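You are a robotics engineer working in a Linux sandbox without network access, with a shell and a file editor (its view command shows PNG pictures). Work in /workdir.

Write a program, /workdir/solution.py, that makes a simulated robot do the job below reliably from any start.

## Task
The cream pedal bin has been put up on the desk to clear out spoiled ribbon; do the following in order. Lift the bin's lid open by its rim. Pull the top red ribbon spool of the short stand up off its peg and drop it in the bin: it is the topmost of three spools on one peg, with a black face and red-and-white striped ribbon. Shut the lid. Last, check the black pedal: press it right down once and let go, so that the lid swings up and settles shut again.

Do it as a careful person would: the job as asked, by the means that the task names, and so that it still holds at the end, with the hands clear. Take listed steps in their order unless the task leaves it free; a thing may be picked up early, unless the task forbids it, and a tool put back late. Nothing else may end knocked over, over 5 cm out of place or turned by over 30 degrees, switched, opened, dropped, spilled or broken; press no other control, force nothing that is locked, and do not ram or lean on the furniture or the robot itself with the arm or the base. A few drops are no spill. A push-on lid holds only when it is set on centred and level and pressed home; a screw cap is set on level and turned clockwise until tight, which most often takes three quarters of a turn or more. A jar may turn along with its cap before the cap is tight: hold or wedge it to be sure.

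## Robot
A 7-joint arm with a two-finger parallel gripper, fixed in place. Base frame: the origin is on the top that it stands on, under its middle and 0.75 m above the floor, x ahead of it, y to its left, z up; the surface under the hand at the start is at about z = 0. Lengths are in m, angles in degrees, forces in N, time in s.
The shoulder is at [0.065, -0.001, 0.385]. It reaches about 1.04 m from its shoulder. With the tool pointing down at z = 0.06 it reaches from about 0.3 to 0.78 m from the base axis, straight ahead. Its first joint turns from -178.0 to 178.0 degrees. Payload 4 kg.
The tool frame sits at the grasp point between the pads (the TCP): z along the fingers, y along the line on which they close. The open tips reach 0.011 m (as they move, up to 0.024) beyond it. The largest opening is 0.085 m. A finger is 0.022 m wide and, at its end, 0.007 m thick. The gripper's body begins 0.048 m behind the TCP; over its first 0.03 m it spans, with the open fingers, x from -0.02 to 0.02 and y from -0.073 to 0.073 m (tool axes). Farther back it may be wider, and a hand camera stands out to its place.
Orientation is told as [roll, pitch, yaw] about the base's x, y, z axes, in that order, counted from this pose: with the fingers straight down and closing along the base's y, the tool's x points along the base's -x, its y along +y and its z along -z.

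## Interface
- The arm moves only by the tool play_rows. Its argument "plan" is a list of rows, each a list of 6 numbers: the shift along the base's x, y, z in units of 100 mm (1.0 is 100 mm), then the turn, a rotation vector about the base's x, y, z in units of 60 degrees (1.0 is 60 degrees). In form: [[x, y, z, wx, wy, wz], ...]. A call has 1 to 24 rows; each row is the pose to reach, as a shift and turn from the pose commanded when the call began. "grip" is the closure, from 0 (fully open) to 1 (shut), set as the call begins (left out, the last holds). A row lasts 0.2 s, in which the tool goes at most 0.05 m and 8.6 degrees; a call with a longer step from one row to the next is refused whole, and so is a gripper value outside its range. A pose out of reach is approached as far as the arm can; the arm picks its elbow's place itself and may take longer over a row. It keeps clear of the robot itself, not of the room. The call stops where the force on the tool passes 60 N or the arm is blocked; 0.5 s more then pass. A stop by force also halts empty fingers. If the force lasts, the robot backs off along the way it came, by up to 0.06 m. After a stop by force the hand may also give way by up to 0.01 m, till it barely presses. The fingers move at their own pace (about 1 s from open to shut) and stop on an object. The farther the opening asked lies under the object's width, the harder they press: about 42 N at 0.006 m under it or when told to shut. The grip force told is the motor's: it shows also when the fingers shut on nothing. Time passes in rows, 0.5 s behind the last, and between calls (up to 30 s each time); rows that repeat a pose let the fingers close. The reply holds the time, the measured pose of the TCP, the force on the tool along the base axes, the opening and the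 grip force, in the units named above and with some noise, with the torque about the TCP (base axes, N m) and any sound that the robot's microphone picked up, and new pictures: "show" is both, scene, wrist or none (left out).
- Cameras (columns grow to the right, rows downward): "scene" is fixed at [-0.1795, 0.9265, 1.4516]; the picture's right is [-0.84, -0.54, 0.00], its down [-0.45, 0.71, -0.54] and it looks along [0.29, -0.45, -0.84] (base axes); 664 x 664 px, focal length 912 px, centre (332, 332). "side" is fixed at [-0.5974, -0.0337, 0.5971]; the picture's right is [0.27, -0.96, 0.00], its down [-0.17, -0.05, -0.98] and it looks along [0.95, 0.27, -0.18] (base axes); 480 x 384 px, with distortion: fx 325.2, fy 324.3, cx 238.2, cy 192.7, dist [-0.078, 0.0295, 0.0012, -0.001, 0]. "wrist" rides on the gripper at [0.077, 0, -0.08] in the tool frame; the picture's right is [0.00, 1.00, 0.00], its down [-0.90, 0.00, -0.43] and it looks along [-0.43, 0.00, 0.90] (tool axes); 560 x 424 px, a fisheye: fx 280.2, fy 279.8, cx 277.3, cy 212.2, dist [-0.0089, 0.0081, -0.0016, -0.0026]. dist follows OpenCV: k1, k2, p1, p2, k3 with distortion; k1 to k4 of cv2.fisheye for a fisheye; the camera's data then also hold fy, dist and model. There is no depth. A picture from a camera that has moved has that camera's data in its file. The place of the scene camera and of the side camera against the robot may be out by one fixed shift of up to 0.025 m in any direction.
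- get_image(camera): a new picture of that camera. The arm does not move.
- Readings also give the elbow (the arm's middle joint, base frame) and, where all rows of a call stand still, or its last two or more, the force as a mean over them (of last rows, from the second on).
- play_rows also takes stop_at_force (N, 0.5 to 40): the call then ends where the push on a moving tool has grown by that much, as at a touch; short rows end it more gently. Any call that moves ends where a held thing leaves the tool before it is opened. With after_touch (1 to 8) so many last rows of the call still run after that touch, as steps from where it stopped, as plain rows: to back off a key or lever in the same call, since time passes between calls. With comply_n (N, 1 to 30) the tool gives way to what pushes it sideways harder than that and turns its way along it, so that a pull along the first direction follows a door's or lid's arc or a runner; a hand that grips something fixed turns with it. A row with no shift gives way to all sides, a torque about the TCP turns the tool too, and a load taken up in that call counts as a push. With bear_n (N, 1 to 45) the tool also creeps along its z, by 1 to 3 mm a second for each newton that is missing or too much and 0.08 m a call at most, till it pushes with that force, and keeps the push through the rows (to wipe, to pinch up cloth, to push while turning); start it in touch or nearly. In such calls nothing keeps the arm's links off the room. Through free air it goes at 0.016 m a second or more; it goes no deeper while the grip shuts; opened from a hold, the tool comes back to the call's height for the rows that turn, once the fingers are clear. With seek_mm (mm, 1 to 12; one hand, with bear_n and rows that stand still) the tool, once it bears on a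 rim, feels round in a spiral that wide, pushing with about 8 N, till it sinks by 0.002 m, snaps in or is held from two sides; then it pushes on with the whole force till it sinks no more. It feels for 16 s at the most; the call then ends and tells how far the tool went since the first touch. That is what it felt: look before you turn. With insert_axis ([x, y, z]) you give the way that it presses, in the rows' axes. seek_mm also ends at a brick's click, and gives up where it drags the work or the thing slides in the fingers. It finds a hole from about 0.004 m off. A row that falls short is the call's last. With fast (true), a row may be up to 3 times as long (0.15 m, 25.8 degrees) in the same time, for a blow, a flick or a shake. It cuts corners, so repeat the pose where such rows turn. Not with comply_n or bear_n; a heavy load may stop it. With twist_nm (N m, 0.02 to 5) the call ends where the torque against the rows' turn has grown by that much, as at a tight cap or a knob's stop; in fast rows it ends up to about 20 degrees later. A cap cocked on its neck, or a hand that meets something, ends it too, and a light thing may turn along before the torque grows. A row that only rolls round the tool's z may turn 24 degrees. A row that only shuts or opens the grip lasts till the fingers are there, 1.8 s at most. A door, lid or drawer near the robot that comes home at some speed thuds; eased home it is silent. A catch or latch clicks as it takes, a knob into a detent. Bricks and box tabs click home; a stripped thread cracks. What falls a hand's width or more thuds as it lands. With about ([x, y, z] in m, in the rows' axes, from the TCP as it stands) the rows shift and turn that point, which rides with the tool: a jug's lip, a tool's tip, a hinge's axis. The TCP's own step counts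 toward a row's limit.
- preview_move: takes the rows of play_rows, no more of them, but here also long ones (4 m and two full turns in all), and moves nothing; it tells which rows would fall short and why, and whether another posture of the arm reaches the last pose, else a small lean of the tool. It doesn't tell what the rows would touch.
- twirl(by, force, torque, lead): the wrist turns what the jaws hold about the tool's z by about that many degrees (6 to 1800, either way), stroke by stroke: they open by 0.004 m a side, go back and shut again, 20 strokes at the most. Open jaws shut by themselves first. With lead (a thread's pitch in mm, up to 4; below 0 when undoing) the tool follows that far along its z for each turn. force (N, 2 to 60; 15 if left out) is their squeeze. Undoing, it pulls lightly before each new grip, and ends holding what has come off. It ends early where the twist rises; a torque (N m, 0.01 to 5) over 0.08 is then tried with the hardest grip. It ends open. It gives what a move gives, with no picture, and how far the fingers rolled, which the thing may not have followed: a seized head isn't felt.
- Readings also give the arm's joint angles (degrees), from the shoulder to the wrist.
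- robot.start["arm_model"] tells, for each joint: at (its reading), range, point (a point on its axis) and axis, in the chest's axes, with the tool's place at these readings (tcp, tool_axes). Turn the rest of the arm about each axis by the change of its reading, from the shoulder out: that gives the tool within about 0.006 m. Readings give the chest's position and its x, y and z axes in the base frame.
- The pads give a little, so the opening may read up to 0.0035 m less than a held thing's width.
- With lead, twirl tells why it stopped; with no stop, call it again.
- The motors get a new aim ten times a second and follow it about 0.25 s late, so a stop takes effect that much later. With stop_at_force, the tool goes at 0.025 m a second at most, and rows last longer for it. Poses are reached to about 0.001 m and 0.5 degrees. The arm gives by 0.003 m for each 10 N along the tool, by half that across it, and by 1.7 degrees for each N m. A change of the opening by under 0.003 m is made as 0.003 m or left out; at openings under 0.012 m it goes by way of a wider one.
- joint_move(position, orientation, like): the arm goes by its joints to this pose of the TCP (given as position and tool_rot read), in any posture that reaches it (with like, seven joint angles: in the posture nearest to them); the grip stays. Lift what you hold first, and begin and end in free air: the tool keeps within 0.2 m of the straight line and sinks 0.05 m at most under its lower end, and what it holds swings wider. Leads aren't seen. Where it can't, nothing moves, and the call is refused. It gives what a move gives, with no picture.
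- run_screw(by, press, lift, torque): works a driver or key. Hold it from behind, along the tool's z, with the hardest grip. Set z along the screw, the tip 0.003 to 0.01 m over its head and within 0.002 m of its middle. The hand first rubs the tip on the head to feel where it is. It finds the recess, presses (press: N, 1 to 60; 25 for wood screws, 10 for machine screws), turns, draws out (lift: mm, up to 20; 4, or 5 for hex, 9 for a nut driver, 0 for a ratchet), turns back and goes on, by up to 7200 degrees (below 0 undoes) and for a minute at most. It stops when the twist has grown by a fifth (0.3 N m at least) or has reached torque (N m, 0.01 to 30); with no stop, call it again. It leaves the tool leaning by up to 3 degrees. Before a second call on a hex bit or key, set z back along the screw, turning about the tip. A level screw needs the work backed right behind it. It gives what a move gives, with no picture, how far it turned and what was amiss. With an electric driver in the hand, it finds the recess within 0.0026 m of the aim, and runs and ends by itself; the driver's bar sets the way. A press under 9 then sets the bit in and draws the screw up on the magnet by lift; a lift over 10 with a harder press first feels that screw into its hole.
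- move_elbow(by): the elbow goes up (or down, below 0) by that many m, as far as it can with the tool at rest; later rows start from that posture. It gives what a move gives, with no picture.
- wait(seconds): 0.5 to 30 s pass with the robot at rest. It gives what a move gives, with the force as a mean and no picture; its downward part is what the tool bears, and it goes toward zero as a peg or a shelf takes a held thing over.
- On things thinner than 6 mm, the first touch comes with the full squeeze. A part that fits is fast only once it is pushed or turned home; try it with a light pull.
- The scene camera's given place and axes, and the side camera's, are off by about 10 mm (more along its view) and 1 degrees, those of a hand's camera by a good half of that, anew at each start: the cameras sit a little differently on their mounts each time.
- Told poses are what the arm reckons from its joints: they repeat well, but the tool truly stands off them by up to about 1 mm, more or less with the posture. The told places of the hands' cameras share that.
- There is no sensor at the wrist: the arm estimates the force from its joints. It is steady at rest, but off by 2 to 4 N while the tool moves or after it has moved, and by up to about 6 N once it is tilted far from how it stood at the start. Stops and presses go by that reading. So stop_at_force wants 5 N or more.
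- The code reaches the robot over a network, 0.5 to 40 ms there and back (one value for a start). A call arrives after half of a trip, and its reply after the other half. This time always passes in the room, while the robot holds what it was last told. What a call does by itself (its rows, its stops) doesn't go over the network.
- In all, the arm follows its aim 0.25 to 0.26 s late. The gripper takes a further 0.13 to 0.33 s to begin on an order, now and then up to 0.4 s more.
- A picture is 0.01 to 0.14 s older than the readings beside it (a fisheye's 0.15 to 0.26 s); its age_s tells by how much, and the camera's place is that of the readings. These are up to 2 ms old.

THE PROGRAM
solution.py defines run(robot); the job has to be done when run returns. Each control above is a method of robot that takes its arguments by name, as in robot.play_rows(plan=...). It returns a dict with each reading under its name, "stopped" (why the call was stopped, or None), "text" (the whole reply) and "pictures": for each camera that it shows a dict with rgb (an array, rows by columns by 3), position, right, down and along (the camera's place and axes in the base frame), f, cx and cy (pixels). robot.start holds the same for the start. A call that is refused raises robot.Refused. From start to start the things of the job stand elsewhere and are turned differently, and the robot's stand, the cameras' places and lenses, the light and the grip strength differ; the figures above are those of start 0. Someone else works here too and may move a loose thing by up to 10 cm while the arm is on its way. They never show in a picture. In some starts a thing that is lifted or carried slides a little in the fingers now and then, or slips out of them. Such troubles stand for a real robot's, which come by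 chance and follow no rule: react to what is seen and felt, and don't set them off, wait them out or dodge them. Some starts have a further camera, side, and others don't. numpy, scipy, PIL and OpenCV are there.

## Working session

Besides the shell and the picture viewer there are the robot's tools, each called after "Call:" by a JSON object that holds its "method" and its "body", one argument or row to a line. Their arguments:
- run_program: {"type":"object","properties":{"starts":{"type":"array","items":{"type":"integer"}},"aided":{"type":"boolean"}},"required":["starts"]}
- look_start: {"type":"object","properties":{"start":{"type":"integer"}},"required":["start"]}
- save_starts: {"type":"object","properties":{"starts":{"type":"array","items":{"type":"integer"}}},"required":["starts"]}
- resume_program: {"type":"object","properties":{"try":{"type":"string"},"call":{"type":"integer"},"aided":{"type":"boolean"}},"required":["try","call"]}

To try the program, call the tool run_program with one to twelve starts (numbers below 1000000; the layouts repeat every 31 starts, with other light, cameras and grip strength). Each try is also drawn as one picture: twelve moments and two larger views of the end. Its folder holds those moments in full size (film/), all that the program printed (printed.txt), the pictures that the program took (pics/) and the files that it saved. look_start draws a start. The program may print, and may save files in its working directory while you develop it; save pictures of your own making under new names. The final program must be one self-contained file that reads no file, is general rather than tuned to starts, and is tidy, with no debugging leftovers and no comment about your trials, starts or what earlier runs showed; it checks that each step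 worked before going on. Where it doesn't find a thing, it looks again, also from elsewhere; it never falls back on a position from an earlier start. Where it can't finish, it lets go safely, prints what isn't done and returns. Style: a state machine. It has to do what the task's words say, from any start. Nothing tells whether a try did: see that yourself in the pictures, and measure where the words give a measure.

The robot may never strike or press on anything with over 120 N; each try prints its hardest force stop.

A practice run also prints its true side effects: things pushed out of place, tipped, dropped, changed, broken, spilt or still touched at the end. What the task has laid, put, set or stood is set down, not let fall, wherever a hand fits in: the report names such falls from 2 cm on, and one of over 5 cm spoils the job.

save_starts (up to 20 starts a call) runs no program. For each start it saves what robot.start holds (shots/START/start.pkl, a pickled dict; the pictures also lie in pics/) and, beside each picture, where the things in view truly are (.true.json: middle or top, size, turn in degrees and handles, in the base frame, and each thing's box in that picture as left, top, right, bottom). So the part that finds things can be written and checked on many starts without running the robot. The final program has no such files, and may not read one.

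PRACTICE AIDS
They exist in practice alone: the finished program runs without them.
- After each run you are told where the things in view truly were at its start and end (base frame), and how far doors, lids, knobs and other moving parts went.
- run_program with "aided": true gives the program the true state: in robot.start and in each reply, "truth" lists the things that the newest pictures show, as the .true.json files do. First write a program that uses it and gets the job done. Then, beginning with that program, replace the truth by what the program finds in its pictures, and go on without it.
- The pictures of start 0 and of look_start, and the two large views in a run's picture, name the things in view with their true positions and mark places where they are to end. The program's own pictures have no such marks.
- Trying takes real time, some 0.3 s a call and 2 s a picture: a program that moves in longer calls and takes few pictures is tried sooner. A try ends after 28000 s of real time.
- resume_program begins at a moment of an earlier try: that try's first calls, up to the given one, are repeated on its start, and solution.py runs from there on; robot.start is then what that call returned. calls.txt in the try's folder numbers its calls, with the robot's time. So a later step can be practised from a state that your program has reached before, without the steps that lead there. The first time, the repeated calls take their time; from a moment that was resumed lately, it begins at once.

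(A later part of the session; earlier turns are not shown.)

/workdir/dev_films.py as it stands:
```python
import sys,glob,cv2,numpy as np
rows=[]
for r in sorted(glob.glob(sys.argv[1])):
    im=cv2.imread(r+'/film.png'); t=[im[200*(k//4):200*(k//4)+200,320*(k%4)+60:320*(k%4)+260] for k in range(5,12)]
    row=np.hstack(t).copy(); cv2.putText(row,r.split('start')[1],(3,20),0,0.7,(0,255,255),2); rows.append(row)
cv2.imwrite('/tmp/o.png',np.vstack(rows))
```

View /tmp/o.png

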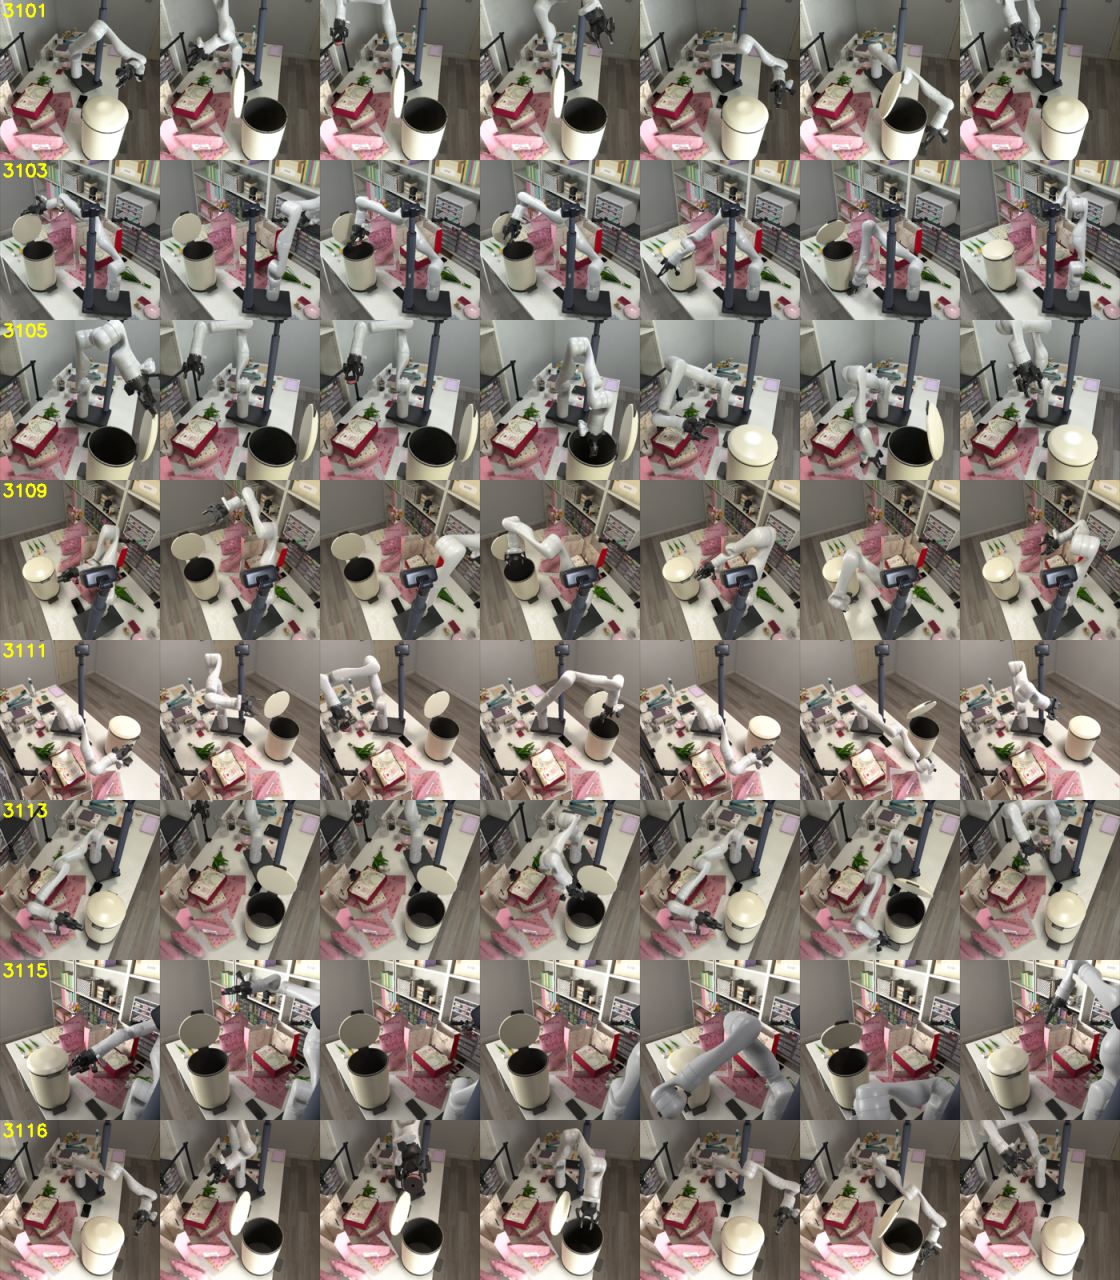

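Call:
{"method": "run_program", "body": {
  "starts": [62002,62004,62006,62007,62008,62010,62012,62017],
  "aided": false
}}

```text
start 62002: the program ran to its end; ended at 385 s after 164 calls; force stops 0; side effects: none; picture: runs/020_start62002/film.png
truly, at the start (base frame, m): pedal bin lid middle [0.192, 0.576, 0.363], turned to -0.0 degrees (shut 0.0, open 94.0); ribbon spool middle [0.606, -0.034, 0.071], turned -135.0 degrees; pedal bin middle [0.192, 0.575, 0.173], turned 134.0 degrees; pedal middle [0.3, 0.679, 0.039], turned to -0.0 degrees (shut 0.0, open 6.0); cradle jaw middle [0.689, 0.015, 0.397], slid to -0.0 (shut 0.0, open 0.022); bow sticker middle [0.382, 0.113, 0.176], turned -135.0 degrees; yellow backing card middle [0.455, 0.098, 0.176], turned -135.0 degrees; sticker pouch middle [0.475, 0.109, 0.176], turned -135.0 degrees; phone cradle middle [0.698, -0.048, 0.395], turned to 17.0 degrees (shut -90.0, open 90.0); phone holder boom middle [0.515, -0.317, 0.399], turned to 0.0 degrees (shut 0.0, open 75.0); tissue-wrapped parcel middle [0.513, 0.142, 0.134], turned -140.0 degrees; thank-you card middle [0.567, 0.19, 0.177], turned -135.0 degrees; care card middle [0.564, 0.195, 0.176], turned -135.0 degrees; gift note card middle [0.57, 0.196, 0.176], turned -135.0 degrees; red gift box middle [0.516, 0.138, 0.131], turned -140.0 degrees; rope handle middle [0.724, 0.072, 0.222], turned to -0.0 degrees (shut 0.0, open 178.0)
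truly, at the end (base frame, m): pedal bin lid middle [0.192, 0.576, 0.363], turned to -0.0 degrees (shut 0.0, open 94.0); ribbon spool middle [0.196, 0.557, 0.037], turned -43.0 degrees; pedal bin middle [0.192, 0.575, 0.173], turned 134.0 degrees; pedal middle [0.3, 0.679, 0.039], turned to -0.0 degrees (shut 0.0, open 6.0)
truly, parts that move: pedal bin lid turns from 0 (shut) to 94 (open) degrees: -0 at the start, -0 to 94 on the way, -0 at the end; pedal turns from 0 (shut) to 6 (open) degrees: -0 at the start, -0 to 6.5 on the way, -0 at the end; cradle jaw slides from 0 (shut) to 22 (open) mm: -0 at the start, -0 to -0 on the way, -0 at the end; phone cradle turns from -90 (shut) to 90 (open) degrees: 17 at the start, 17 to 17 on the way, 17 at the end; phone holder boom turns from 0 (shut) to 75 (open) degrees: 0 at the start, 0 to 0 on the way, 0 at the end; rope handle turns from 0 (shut) to 178 (open) degrees: -0 at the start, -0 to -0 on the way, -0 at the end; top right drawer of the white chest slides from 0 (shut) to 204 (open) mm: 0 at the start, 0 to 0 on the way, 0 at the end; third-row right drawer of the white chest slides from 0 (shut) to 204 (open) mm: 0 at the start, 0 to 0 on the way, 0 at the end
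survey
find bin
find spool
open lid
pick spool
drop spool
shut lid
press pedal
stand clear
The job is done.

start 62004: the program ran to its end; ended at 404 s after 161 calls; force stops 0; side effects: none; picture: runs/020_start62004/film.png
truly, at the start (base frame, m): pedal bin lid middle [0.476, 0.311, 0.363], turned to -0.0 degrees (shut 0.0, open 94.0); ribbon spool middle [0.354, -0.403, 0.071], turned -180.0 degrees; pedal bin middle [0.477, 0.311, 0.173], turned -74.0 degrees; pedal middle [0.333, 0.27, 0.039], turned to -0.0 degrees (shut 0.0, open 6.0); bow sticker middle [0.3, -0.14, 0.176], turned 180.0 degrees; sticker pouch middle [0.363, -0.209, 0.176], turned 180.0 degrees; yellow backing card middle [0.341, -0.203, 0.176], turned 180.0 degrees; care card middle [0.487, -0.21, 0.176], turned 180.0 degrees; thank-you card middle [0.485, -0.217, 0.177], turned 180.0 degrees; gift note card middle [0.492, -0.215, 0.176], turned 180.0 degrees; tissue-wrapped parcel middle [0.414, -0.212, 0.134], turned 175.0 degrees; cradle jaw middle [0.448, -0.427, 0.397], slid to -0.0 (shut 0.0, open 0.022); red gift box middle [0.413, -0.217, 0.131], turned 175.0 degrees; pink box's lid middle [0.438, -0.211, 0.073], turned -127.0 degrees
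truly, at the end (base frame, m): pedal bin lid middle [0.476, 0.311, 0.363], turned to -0.0 degrees (shut 0.0, open 94.0); ribbon spool middle [0.498, 0.388, 0.037], turned 115.0 degrees; pedal bin middle [0.477, 0.311, 0.173], turned -74.0 degrees; pedal middle [0.333, 0.27, 0.039], turned to -0.0 degrees (shut 0.0, open 6.0)
truly, parts that move: pedal bin lid turns from 0 (shut) to 94 (open) degrees: -0 at the start, -0 to 94 on the way, -0 at the end; pedal turns from 0 (shut) to 6 (open) degrees: -0 at the start, -0 to 6.5 on the way, -0 at the end; cradle jaw slides from 0 (shut) to 22 (open) mm: -0 at the start, -0 to -0 on the way, -0 at the end; phone cradle turns from -90 (shut) to 90 (open) degrees: 17 at the start, 17 to 17 on the way, 17 at the end; rope handle turns from 0 (shut) to 178 (open) degrees: -0 at the start, -0 to -0 on the way, -0 at the end; phone holder boom turns from 0 (shut) to 75 (open) degrees: 0 at the start, 0 to 0 on the way, 0 at the end; top right drawer of the white chest slides from 0 (shut) to 204 (open) mm: 0 at the start, 0 to 0 on the way, 0 at the end; third-row right drawer of the white chest slides from 0 (shut) to 204 (open) mm: 0 at the start, 0 to 0 on the way, 0 at the end
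survey
find bin
find spool
open lid
pick spool
drop spool
shut lid
press pedal
stand clear
The job is done.

start 62006: the program ran to its end; ended at 383 s after 165 calls; force stops 0; side effects: none; picture: runs/020_start62006/film.png
truly, at the start (base frame, m): pedal bin lid middle [0.248, 0.615, 0.363], turned to -0.0 degrees (shut 0.0, open 94.0); ribbon spool middle [0.606, -0.034, 0.071], turned -135.0 degrees; pedal bin middle [0.248, 0.614, 0.173], turned -148.0 degrees; pedal middle [0.169, 0.742, 0.039], turned to -0.0 degrees (shut 0.0, open 6.0); bow sticker middle [0.382, 0.113, 0.176], turned -135.0 degrees; cradle jaw middle [0.689, 0.015, 0.397], slid to -0.0 (shut 0.0, open 0.022); yellow backing card middle [0.455, 0.098, 0.176], turned -135.0 degrees; sticker pouch middle [0.475, 0.109, 0.176], turned -135.0 degrees; phone cradle middle [0.698, -0.048, 0.395], turned to 17.0 degrees (shut -90.0, open 90.0); phone holder boom middle [0.515, -0.317, 0.399], turned to 0.0 degrees (shut 0.0, open 75.0); tissue-wrapped parcel middle [0.513, 0.142, 0.134], turned -140.0 degrees; thank-you card middle [0.567, 0.19, 0.177], turned -135.0 degrees; care card middle [0.564, 0.195, 0.176], turned -135.0 degrees; gift note card middle [0.57, 0.196, 0.176], turned -135.0 degrees; red gift box middle [0.516, 0.138, 0.131], turned -140.0 degrees; rope handle middle [0.724, 0.072, 0.222], turned to -0.0 degrees (shut 0.0, open 178.0)
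truly, at the end (base frame, m): pedal bin lid middle [0.248, 0.616, 0.363], turned to -0.0 degrees (shut 0.0, open 94.0); ribbon spool middle [0.277, 0.631, 0.037], turned 14.0 degrees; pedal bin middle [0.248, 0.615, 0.173], turned -148.0 degrees; pedal middle [0.17, 0.742, 0.039], turned to -0.0 degrees (shut 0.0, open 6.0)
truly, parts that move: pedal bin lid turns from 0 (shut) to 94 (open) degrees: -0 at the start, -0 to 94 on the way, -0 at the end; pedal turns from 0 (shut) to 6 (open) degrees: -0 at the start, -0 to 6.5 on the way, -0 at the end; cradle jaw slides from 0 (shut) to 22 (open) mm: -0 at the start, -0 to -0 on the way, -0 at the end; phone cradle turns from -90 (shut) to 90 (open) degrees: 17 at the start, 17 to 17 on the way, 17 at the end; phone holder boom turns from 0 (shut) to 75 (open) degrees: 0 at the start, 0 to 0 on the way, 0 at the end; rope handle turns from 0 (shut) to 178 (open) degrees: -0 at the start, -0 to -0 on the way, -0 at the end; third-row right drawer of the white chest slides from 0 (shut) to 204 (open) mm: 0 at the start, 0 to 0 on the way, 0 at the end; second-row right drawer of the white chest slides from 0 (shut) to 204 (open) mm: 0 at the start, 0 to 0 on the way, 0 at the end
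survey
find bin
find spool
open lid
pick spool
drop spool
shut lid
press pedal
stand clear
The job is done.

start 62007: the program ran to its end; ended at 401 s after 167 calls; force stops 0; side effects: none; picture: runs/020_start62007/film.png
truly, at the start (base frame, m): pedal bin lid middle [0.216, 0.595, 0.363], turned to -0.0 degrees (shut 0.0, open 94.0); ribbon spool middle [0.606, -0.034, 0.071], turned -135.0 degrees; pedal bin middle [0.217, 0.595, 0.173], turned -130.0 degrees; pedal middle [0.103, 0.692, 0.039], turned to -0.0 degrees (shut 0.0, open 6.0); bow sticker middle [0.382, 0.113, 0.176], turned -135.0 degrees; yellow backing card middle [0.455, 0.098, 0.176], turned -135.0 degrees; cradle jaw middle [0.689, 0.015, 0.397], slid to -0.0 (shut 0.0, open 0.022); sticker pouch middle [0.475, 0.109, 0.176], turned -135.0 degrees; phone cradle middle [0.698, -0.048, 0.395], turned to 17.0 degrees (shut -90.0, open 90.0); phone holder boom middle [0.515, -0.317, 0.399], turned to 0.0 degrees (shut 0.0, open 75.0); tissue-wrapped parcel middle [0.513, 0.142, 0.134], turned -140.0 degrees; thank-you card middle [0.567, 0.19, 0.177], turned -135.0 degrees; care card middle [0.564, 0.195, 0.176], turned -135.0 degrees; gift note card middle [0.57, 0.196, 0.176], turned -135.0 degrees; red gift box middle [0.516, 0.138, 0.131], turned -140.0 degrees; rope handle middle [0.724, 0.072, 0.222], turned to -0.0 degrees (shut 0.0, open 178.0)
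truly, at the end (base frame, m): pedal bin lid middle [0.216, 0.595, 0.363], turned to -0.0 degrees (shut 0.0, open 94.0); ribbon spool middle [0.174, 0.562, 0.037], turned -154.0 degrees; pedal bin middle [0.217, 0.595, 0.173], turned -130.0 degrees; pedal middle [0.103, 0.692, 0.039], turned to -0.0 degrees (shut 0.0, open 6.0)
truly, parts that move: pedal bin lid turns from 0 (shut) to 94 (open) degrees: -0 at the start, -0 to 90.9 on the way, -0 at the end; pedal turns from 0 (shut) to 6 (open) degrees: -0 at the start, -0 to 6.5 on the way, -0 at the end; cradle jaw slides from 0 (shut) to 22 (open) mm: -0 at the start, -0 to -0 on the way, -0 at the end; phone cradle turns from -90 (shut) to 90 (open) degrees: 17 at the start, 17 to 17 on the way, 17 at the end; phone holder boom turns from 0 (shut) to 75 (open) degrees: 0 at the start, 0 to 0 on the way, 0 at the end; rope handle turns from 0 (shut) to 178 (open) degrees: -0 at the start, -0 to -0 on the way, -0 at the end; top right drawer of the white chest slides from 0 (shut) to 204 (open) mm: 0 at the start, 0 to 0 on the way, 0 at the end
survey
find bin
find spool
open lid
pick spool
drop spool
shut lid
press pedal
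stand clear
The job is done.

start 62008: the program ran to its end; ended at 383 s after 164 calls; force stops 0; side effects: none; picture: runs/020_start62008/film.png
truly, at the start (base frame, m): pedal bin lid middle [0.227, 0.607, 0.363], turned to -0.0 degrees (shut 0.0, open 94.0); ribbon spool middle [0.606, -0.034, 0.071], turned -135.0 degrees; pedal bin middle [0.228, 0.607, 0.173], turned -140.0 degrees; pedal middle [0.131, 0.721, 0.039], turned to -0.0 degrees (shut 0.0, open 6.0); bow sticker middle [0.382, 0.113, 0.176], turned -135.0 degrees; cradle jaw middle [0.689, 0.015, 0.397], slid to -0.0 (shut 0.0, open 0.022); yellow backing card middle [0.455, 0.098, 0.176], turned -135.0 degrees; sticker pouch middle [0.475, 0.109, 0.176], turned -135.0 degrees; phone cradle middle [0.698, -0.048, 0.395], turned to 17.0 degrees (shut -90.0, open 90.0); phone holder boom middle [0.515, -0.317, 0.399], turned to 0.0 degrees (shut 0.0, open 75.0); tissue-wrapped parcel middle [0.513, 0.142, 0.134], turned -140.0 degrees; thank-you card middle [0.567, 0.19, 0.177], turned -135.0 degrees; care card middle [0.564, 0.195, 0.176], turned -135.0 degrees; gift note card middle [0.57, 0.196, 0.176], turned -135.0 degrees; red gift box middle [0.516, 0.138, 0.131], turned -140.0 degrees; rope handle middle [0.724, 0.072, 0.222], turned to -0.0 degrees (shut 0.0, open 178.0)
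truly, at the end (base frame, m): pedal bin lid middle [0.227, 0.608, 0.363], turned to -0.0 degrees (shut 0.0, open 94.0); ribbon spool middle [0.222, 0.652, 0.037], turned 98.0 degrees; pedal bin middle [0.228, 0.607, 0.173], turned -140.0 degrees; pedal middle [0.131, 0.721, 0.039], turned to -0.0 degrees (shut 0.0, open 6.0)
truly, parts that move: pedal bin lid turns from 0 (shut) to 94 (open) degrees: -0 at the start, -0 to 91.3 on the way, -0 at the end; pedal turns from 0 (shut) to 6 (open) degrees: -0 at the start, -0 to 6.5 on the way, -0 at the end; cradle jaw slides from 0 (shut) to 22 (open) mm: -0 at the start, -0 to -0 on the way, -0 at the end; phone cradle turns from -90 (shut) to 90 (open) degrees: 17 at the start, 17 to 17 on the way, 17 at the end; phone holder boom turns from 0 (shut) to 75 (open) degrees: 0 at the start, 0 to 0 on the way, 0 at the end; rope handle turns from 0 (shut) to 178 (open) degrees: -0 at the start, -0 to -0 on the way, -0 at the end; top right drawer of the white chest slides from 0 (shut) to 204 (open) mm: 0 at the start, 0 to 0 on the way, 0 at the end
survey
find bin
find spool
open lid
pick spool
drop spool
shut lid
press pedal
stand clear
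The job is done.

start 62010: the program ran to its end; ended at 398 s after 166 calls; force stops 0; side effects: none; picture: runs/020_start62010/film.png
truly, at the start (base frame, m): pedal bin lid middle [0.224, 0.649, 0.363], turned to -0.0 degrees (shut 0.0, open 94.0); ribbon spool middle [0.535, -0.034, 0.071], turned -135.0 degrees; pedal bin middle [0.225, 0.649, 0.173], turned -55.0 degrees; pedal middle [0.103, 0.562, 0.039], turned to -0.0 degrees (shut 0.0, open 6.0); cradle jaw middle [0.619, 0.015, 0.397], slid to -0.0 (shut 0.0, open 0.022); phone cradle middle [0.627, -0.048, 0.395], turned to 17.0 degrees (shut -90.0, open 90.0); yellow backing card middle [0.385, 0.098, 0.176], turned -135.0 degrees; sticker pouch middle [0.404, 0.109, 0.176], turned -135.0 degrees; bow sticker middle [0.311, 0.113, 0.176], turned -135.0 degrees; thank-you card middle [0.496, 0.19, 0.177], turned -135.0 degrees; care card middle [0.493, 0.195, 0.176], turned -135.0 degrees; gift note card middle [0.5, 0.196, 0.176], turned -135.0 degrees; phone holder boom middle [0.444, -0.317, 0.399], turned to 0.0 degrees (shut 0.0, open 75.0); tissue-wrapped parcel middle [0.442, 0.142, 0.134], turned -140.0 degrees; rope handle middle [0.653, 0.072, 0.222], turned to -0.0 degrees (shut 0.0, open 178.0); red gift box middle [0.446, 0.138, 0.131], turned -140.0 degrees
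truly, at the end (base frame, m): pedal bin lid middle [0.224, 0.649, 0.363], turned to -0.0 degrees (shut 0.0, open 94.0); ribbon spool middle [0.165, 0.618, 0.037], turned -160.0 degrees; pedal bin middle [0.225, 0.649, 0.173], turned -55.0 degrees; pedal middle [0.103, 0.562, 0.039], turned to -0.0 degrees (shut 0.0, open 6.0)
truly, parts that move: pedal bin lid turns from 0 (shut) to 94 (open) degrees: -0 at the start, -0 to 91.7 on the way, -0 at the end; pedal turns from 0 (shut) to 6 (open) degrees: -0 at the start, -0 to 6.5 on the way, -0 at the end; cradle jaw slides from 0 (shut) to 22 (open) mm: -0 at the start, -0 to -0 on the way, -0 at the end; phone cradle turns from -90 (shut) to 90 (open) degrees: 17 at the start, 17 to 17 on the way, 17 at the end; phone holder boom turns from 0 (shut) to 75 (open) degrees: 0 at the start, 0 to 0 on the way, 0 at the end; rope handle turns from 0 (shut) to 178 (open) degrees: -0 at the start, -0 to -0 on the way, -0 at the end; top right drawer of the white chest slides from 0 (shut) to 204 (open) mm: 0 at the start, 0 to 0 on the way, 0 at the end; ribbon handle turns from 0 (shut) to 178 (open) degrees: -0 at the start, -0 to -0 on the way, -0 at the end
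survey
find bin
find spool
open lid
pick spool
drop spool
shut lid
press pedal
stand clear
The job is done.

start 62012: the program ran to its end; ended at 369 s after 158 calls; force stops 0; side effects: none; picture: runs/020_start62012/film.png
truly, at the start (base frame, m): pedal bin lid middle [0.158, 0.517, 0.363], turned to -0.0 degrees (shut 0.0, open 94.0); ribbon spool middle [0.57, -0.07, 0.071], turned -135.0 degrees; pedal bin middle [0.157, 0.516, 0.173], turned 146.0 degrees; pedal middle [0.24, 0.641, 0.039], turned to -0.0 degrees (shut 0.0, open 6.0); cradle jaw middle [0.654, -0.02, 0.397], slid to -0.0 (shut 0.0, open 0.022); bow sticker middle [0.347, 0.078, 0.176], turned -135.0 degrees; yellow backing card middle [0.42, 0.062, 0.176], turned -135.0 degrees; phone cradle middle [0.663, -0.084, 0.395], turned to 17.0 degrees (shut -90.0, open 90.0); sticker pouch middle [0.44, 0.073, 0.176], turned -135.0 degrees; thank-you card middle [0.532, 0.154, 0.177], turned -135.0 degrees; care card middle [0.528, 0.16, 0.176], turned -135.0 degrees; gift note card middle [0.535, 0.16, 0.176], turned -135.0 degrees; tissue-wrapped parcel middle [0.478, 0.107, 0.134], turned -140.0 degrees; phone holder boom middle [0.48, -0.352, 0.399], turned to 0.0 degrees (shut 0.0, open 75.0); red gift box middle [0.481, 0.103, 0.131], turned -140.0 degrees; rope handle middle [0.689, 0.037, 0.222], turned to -0.0 degrees (shut 0.0, open 178.0)
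truly, at the end (base frame, m): pedal bin lid middle [0.158, 0.517, 0.363], turned to -0.0 degrees (shut 0.0, open 94.0); ribbon spool middle [0.223, 0.498, 0.037], turned -66.0 degrees; pedal bin middle [0.157, 0.516, 0.173], turned 146.0 degrees; pedal middle [0.24, 0.641, 0.039], turned to -0.0 degrees (shut 0.0, open 6.0)
truly, parts that move: pedal bin lid turns from 0 (shut) to 94 (open) degrees: -0 at the start, -0 to 91.5 on the way, -0 at the end; pedal turns from 0 (shut) to 6 (open) degrees: -0 at the start, -0 to 6.5 on the way, -0 at the end; cradle jaw slides from 0 (shut) to 22 (open) mm: -0 at the start, -0 to -0 on the way, -0 at the end; phone cradle turns from -90 (shut) to 90 (open) degrees: 17 at the start, 17 to 17 on the way, 17 at the end; phone holder boom turns from 0 (shut) to 75 (open) degrees: 0 at the start, 0 to 0 on the way, 0 at the end; rope handle turns from 0 (shut) to 178 (open) degrees: -0 at the start, -0 to -0 on the way, -0 at the end; ribbon handle turns from 0 (shut) to 178 (open) degrees: -0 at the start, -0 to -0 on the way, -0 at the end
survey
find bin
find spool
open lid
pick spool
drop spool
shut lid
press pedal
stand clear
The job is done.

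start 62017: the program ran to its end; ended at 361 s after 152 calls; force stops 0; side effects: none; picture: runs/020_start62017/film.png
truly, at the start (base frame, m): pedal bin lid middle [0.202, 0.637, 0.363], turned to -0.0 degrees (shut 0.0, open 94.0); ribbon spool middle [0.535, -0.034, 0.071], turned -135.0 degrees; pedal bin middle [0.201, 0.638, 0.173], turned 53.0 degrees; pedal middle [0.321, 0.548, 0.039], turned to -0.0 degrees (shut 0.0, open 6.0); cradle jaw middle [0.619, 0.015, 0.397], slid to -0.0 (shut 0.0, open 0.022); phone cradle middle [0.627, -0.048, 0.395], turned to 17.0 degrees (shut -90.0, open 90.0); yellow backing card middle [0.385, 0.098, 0.176], turned -135.0 degrees; sticker pouch middle [0.404, 0.109, 0.176], turned -135.0 degrees; bow sticker middle [0.311, 0.113, 0.176], turned -135.0 degrees; phone holder boom middle [0.444, -0.317, 0.399], turned to 0.0 degrees (shut 0.0, open 75.0); thank-you card middle [0.496, 0.19, 0.177], turned -135.0 degrees; care card middle [0.493, 0.195, 0.176], turned -135.0 degrees; tissue-wrapped parcel middle [0.442, 0.142, 0.134], turned -140.0 degrees; gift note card middle [0.5, 0.196, 0.176], turned -135.0 degrees; rope handle middle [0.653, 0.072, 0.222], turned to -0.0 degrees (shut 0.0, open 178.0); red gift box middle [0.446, 0.138, 0.131], turned -140.0 degrees
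truly, at the end (base frame, m): pedal bin lid middle [0.201, 0.637, 0.363], turned to -0.0 degrees (shut 0.0, open 94.0); ribbon spool middle [0.214, 0.678, 0.037], turned 78.0 degrees; pedal bin middle [0.201, 0.637, 0.173], turned 53.0 degrees; pedal middle [0.32, 0.547, 0.039], turned to -0.0 degrees (shut 0.0, open 6.0)
truly, parts that move: pedal bin lid turns from 0 (shut) to 94 (open) degrees: -0 at the start, -0 to 90.1 on the way, -0 at the end; pedal turns from 0 (shut) to 6 (open) degrees: -0 at the start, -0 to 6.5 on the way, -0 at the end; cradle jaw slides from 0 (shut) to 22 (open) mm: -0 at the start, -0 to -0 on the way, -0 at the end; phone cradle turns from -90 (shut) to 90 (open) degrees: 17 at the start, 17 to 17 on the way, 17 at the end; phone holder boom turns from 0 (shut) to 75 (open) degrees: 0 at the start, 0 to 0 on the way, 0 at the end; rope handle turns from 0 (shut) to 178 (open) degrees: -0 at the start, -0 to -0 on the way, -0 at the end; second-row right drawer of the white chest slides from 0 (shut) to 204 (open) mm: 0 at the start, 0 to 0 on the way, 0 at the end; top drawer of the right five-drawer chest slides from 0 (shut) to 200 (open) mm: 0 at the start, 0 to 0 on the way, 0 at the end
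survey
find bin
find spool
open lid
pick spool
drop spool
shut lid
press pedal
stand clear
The job is done.
```

```bash
cd /workdir; python3 dev_films.py 'runs/020_*'; python3 -c "
import cv2; im=cv2.imread('/tmp/o.png'); cv2.imwrite('/tmp/o.png',cv2.resize(im,None,fx=0.7,fy=0.7,interpolation=cv2.INTER_AREA))"; cmp solution.py runs/020_start62017/solution.py && echo same; grep -l setback runs/0{18,19,20}_*/printed.txt; tail -3 solution.py
```

```text
same

def run(robot):
    Job(robot).run()
```

View /tmp/o.png

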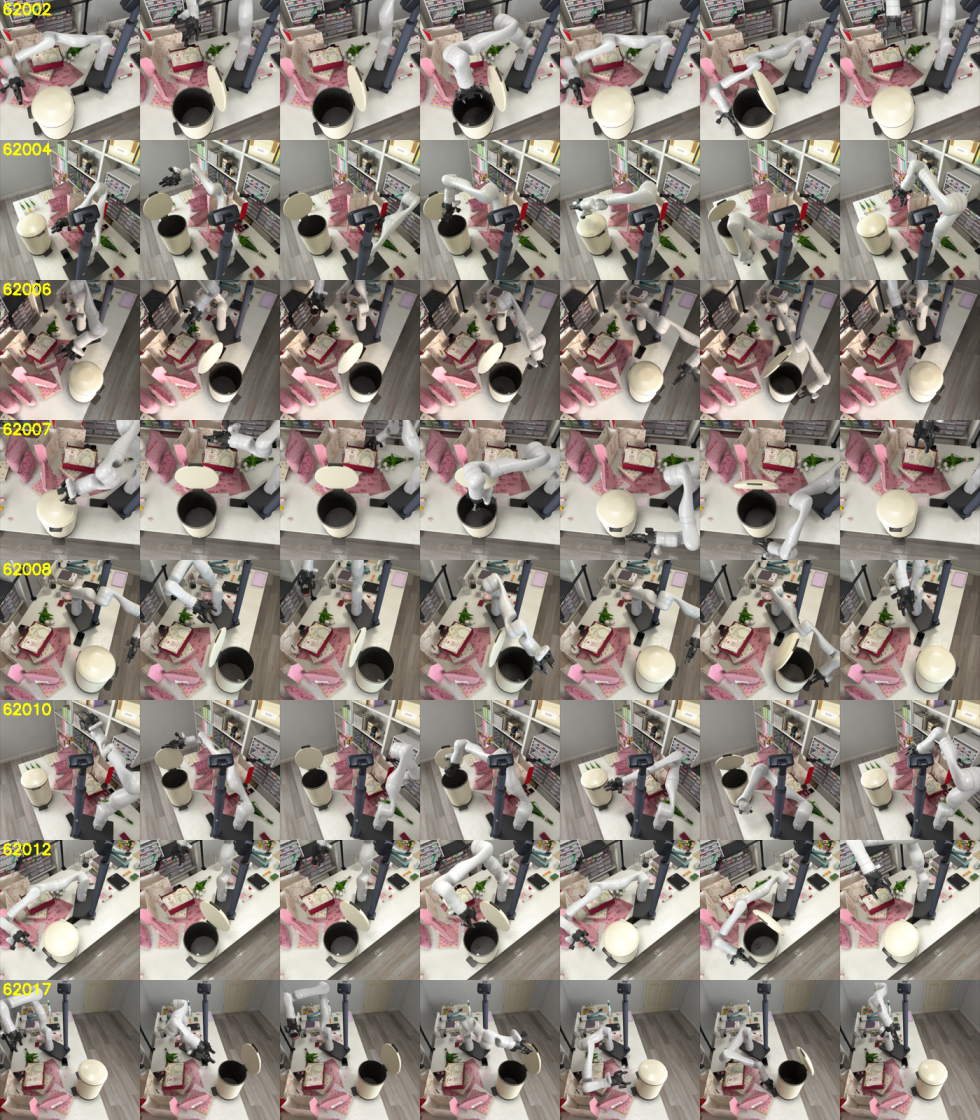

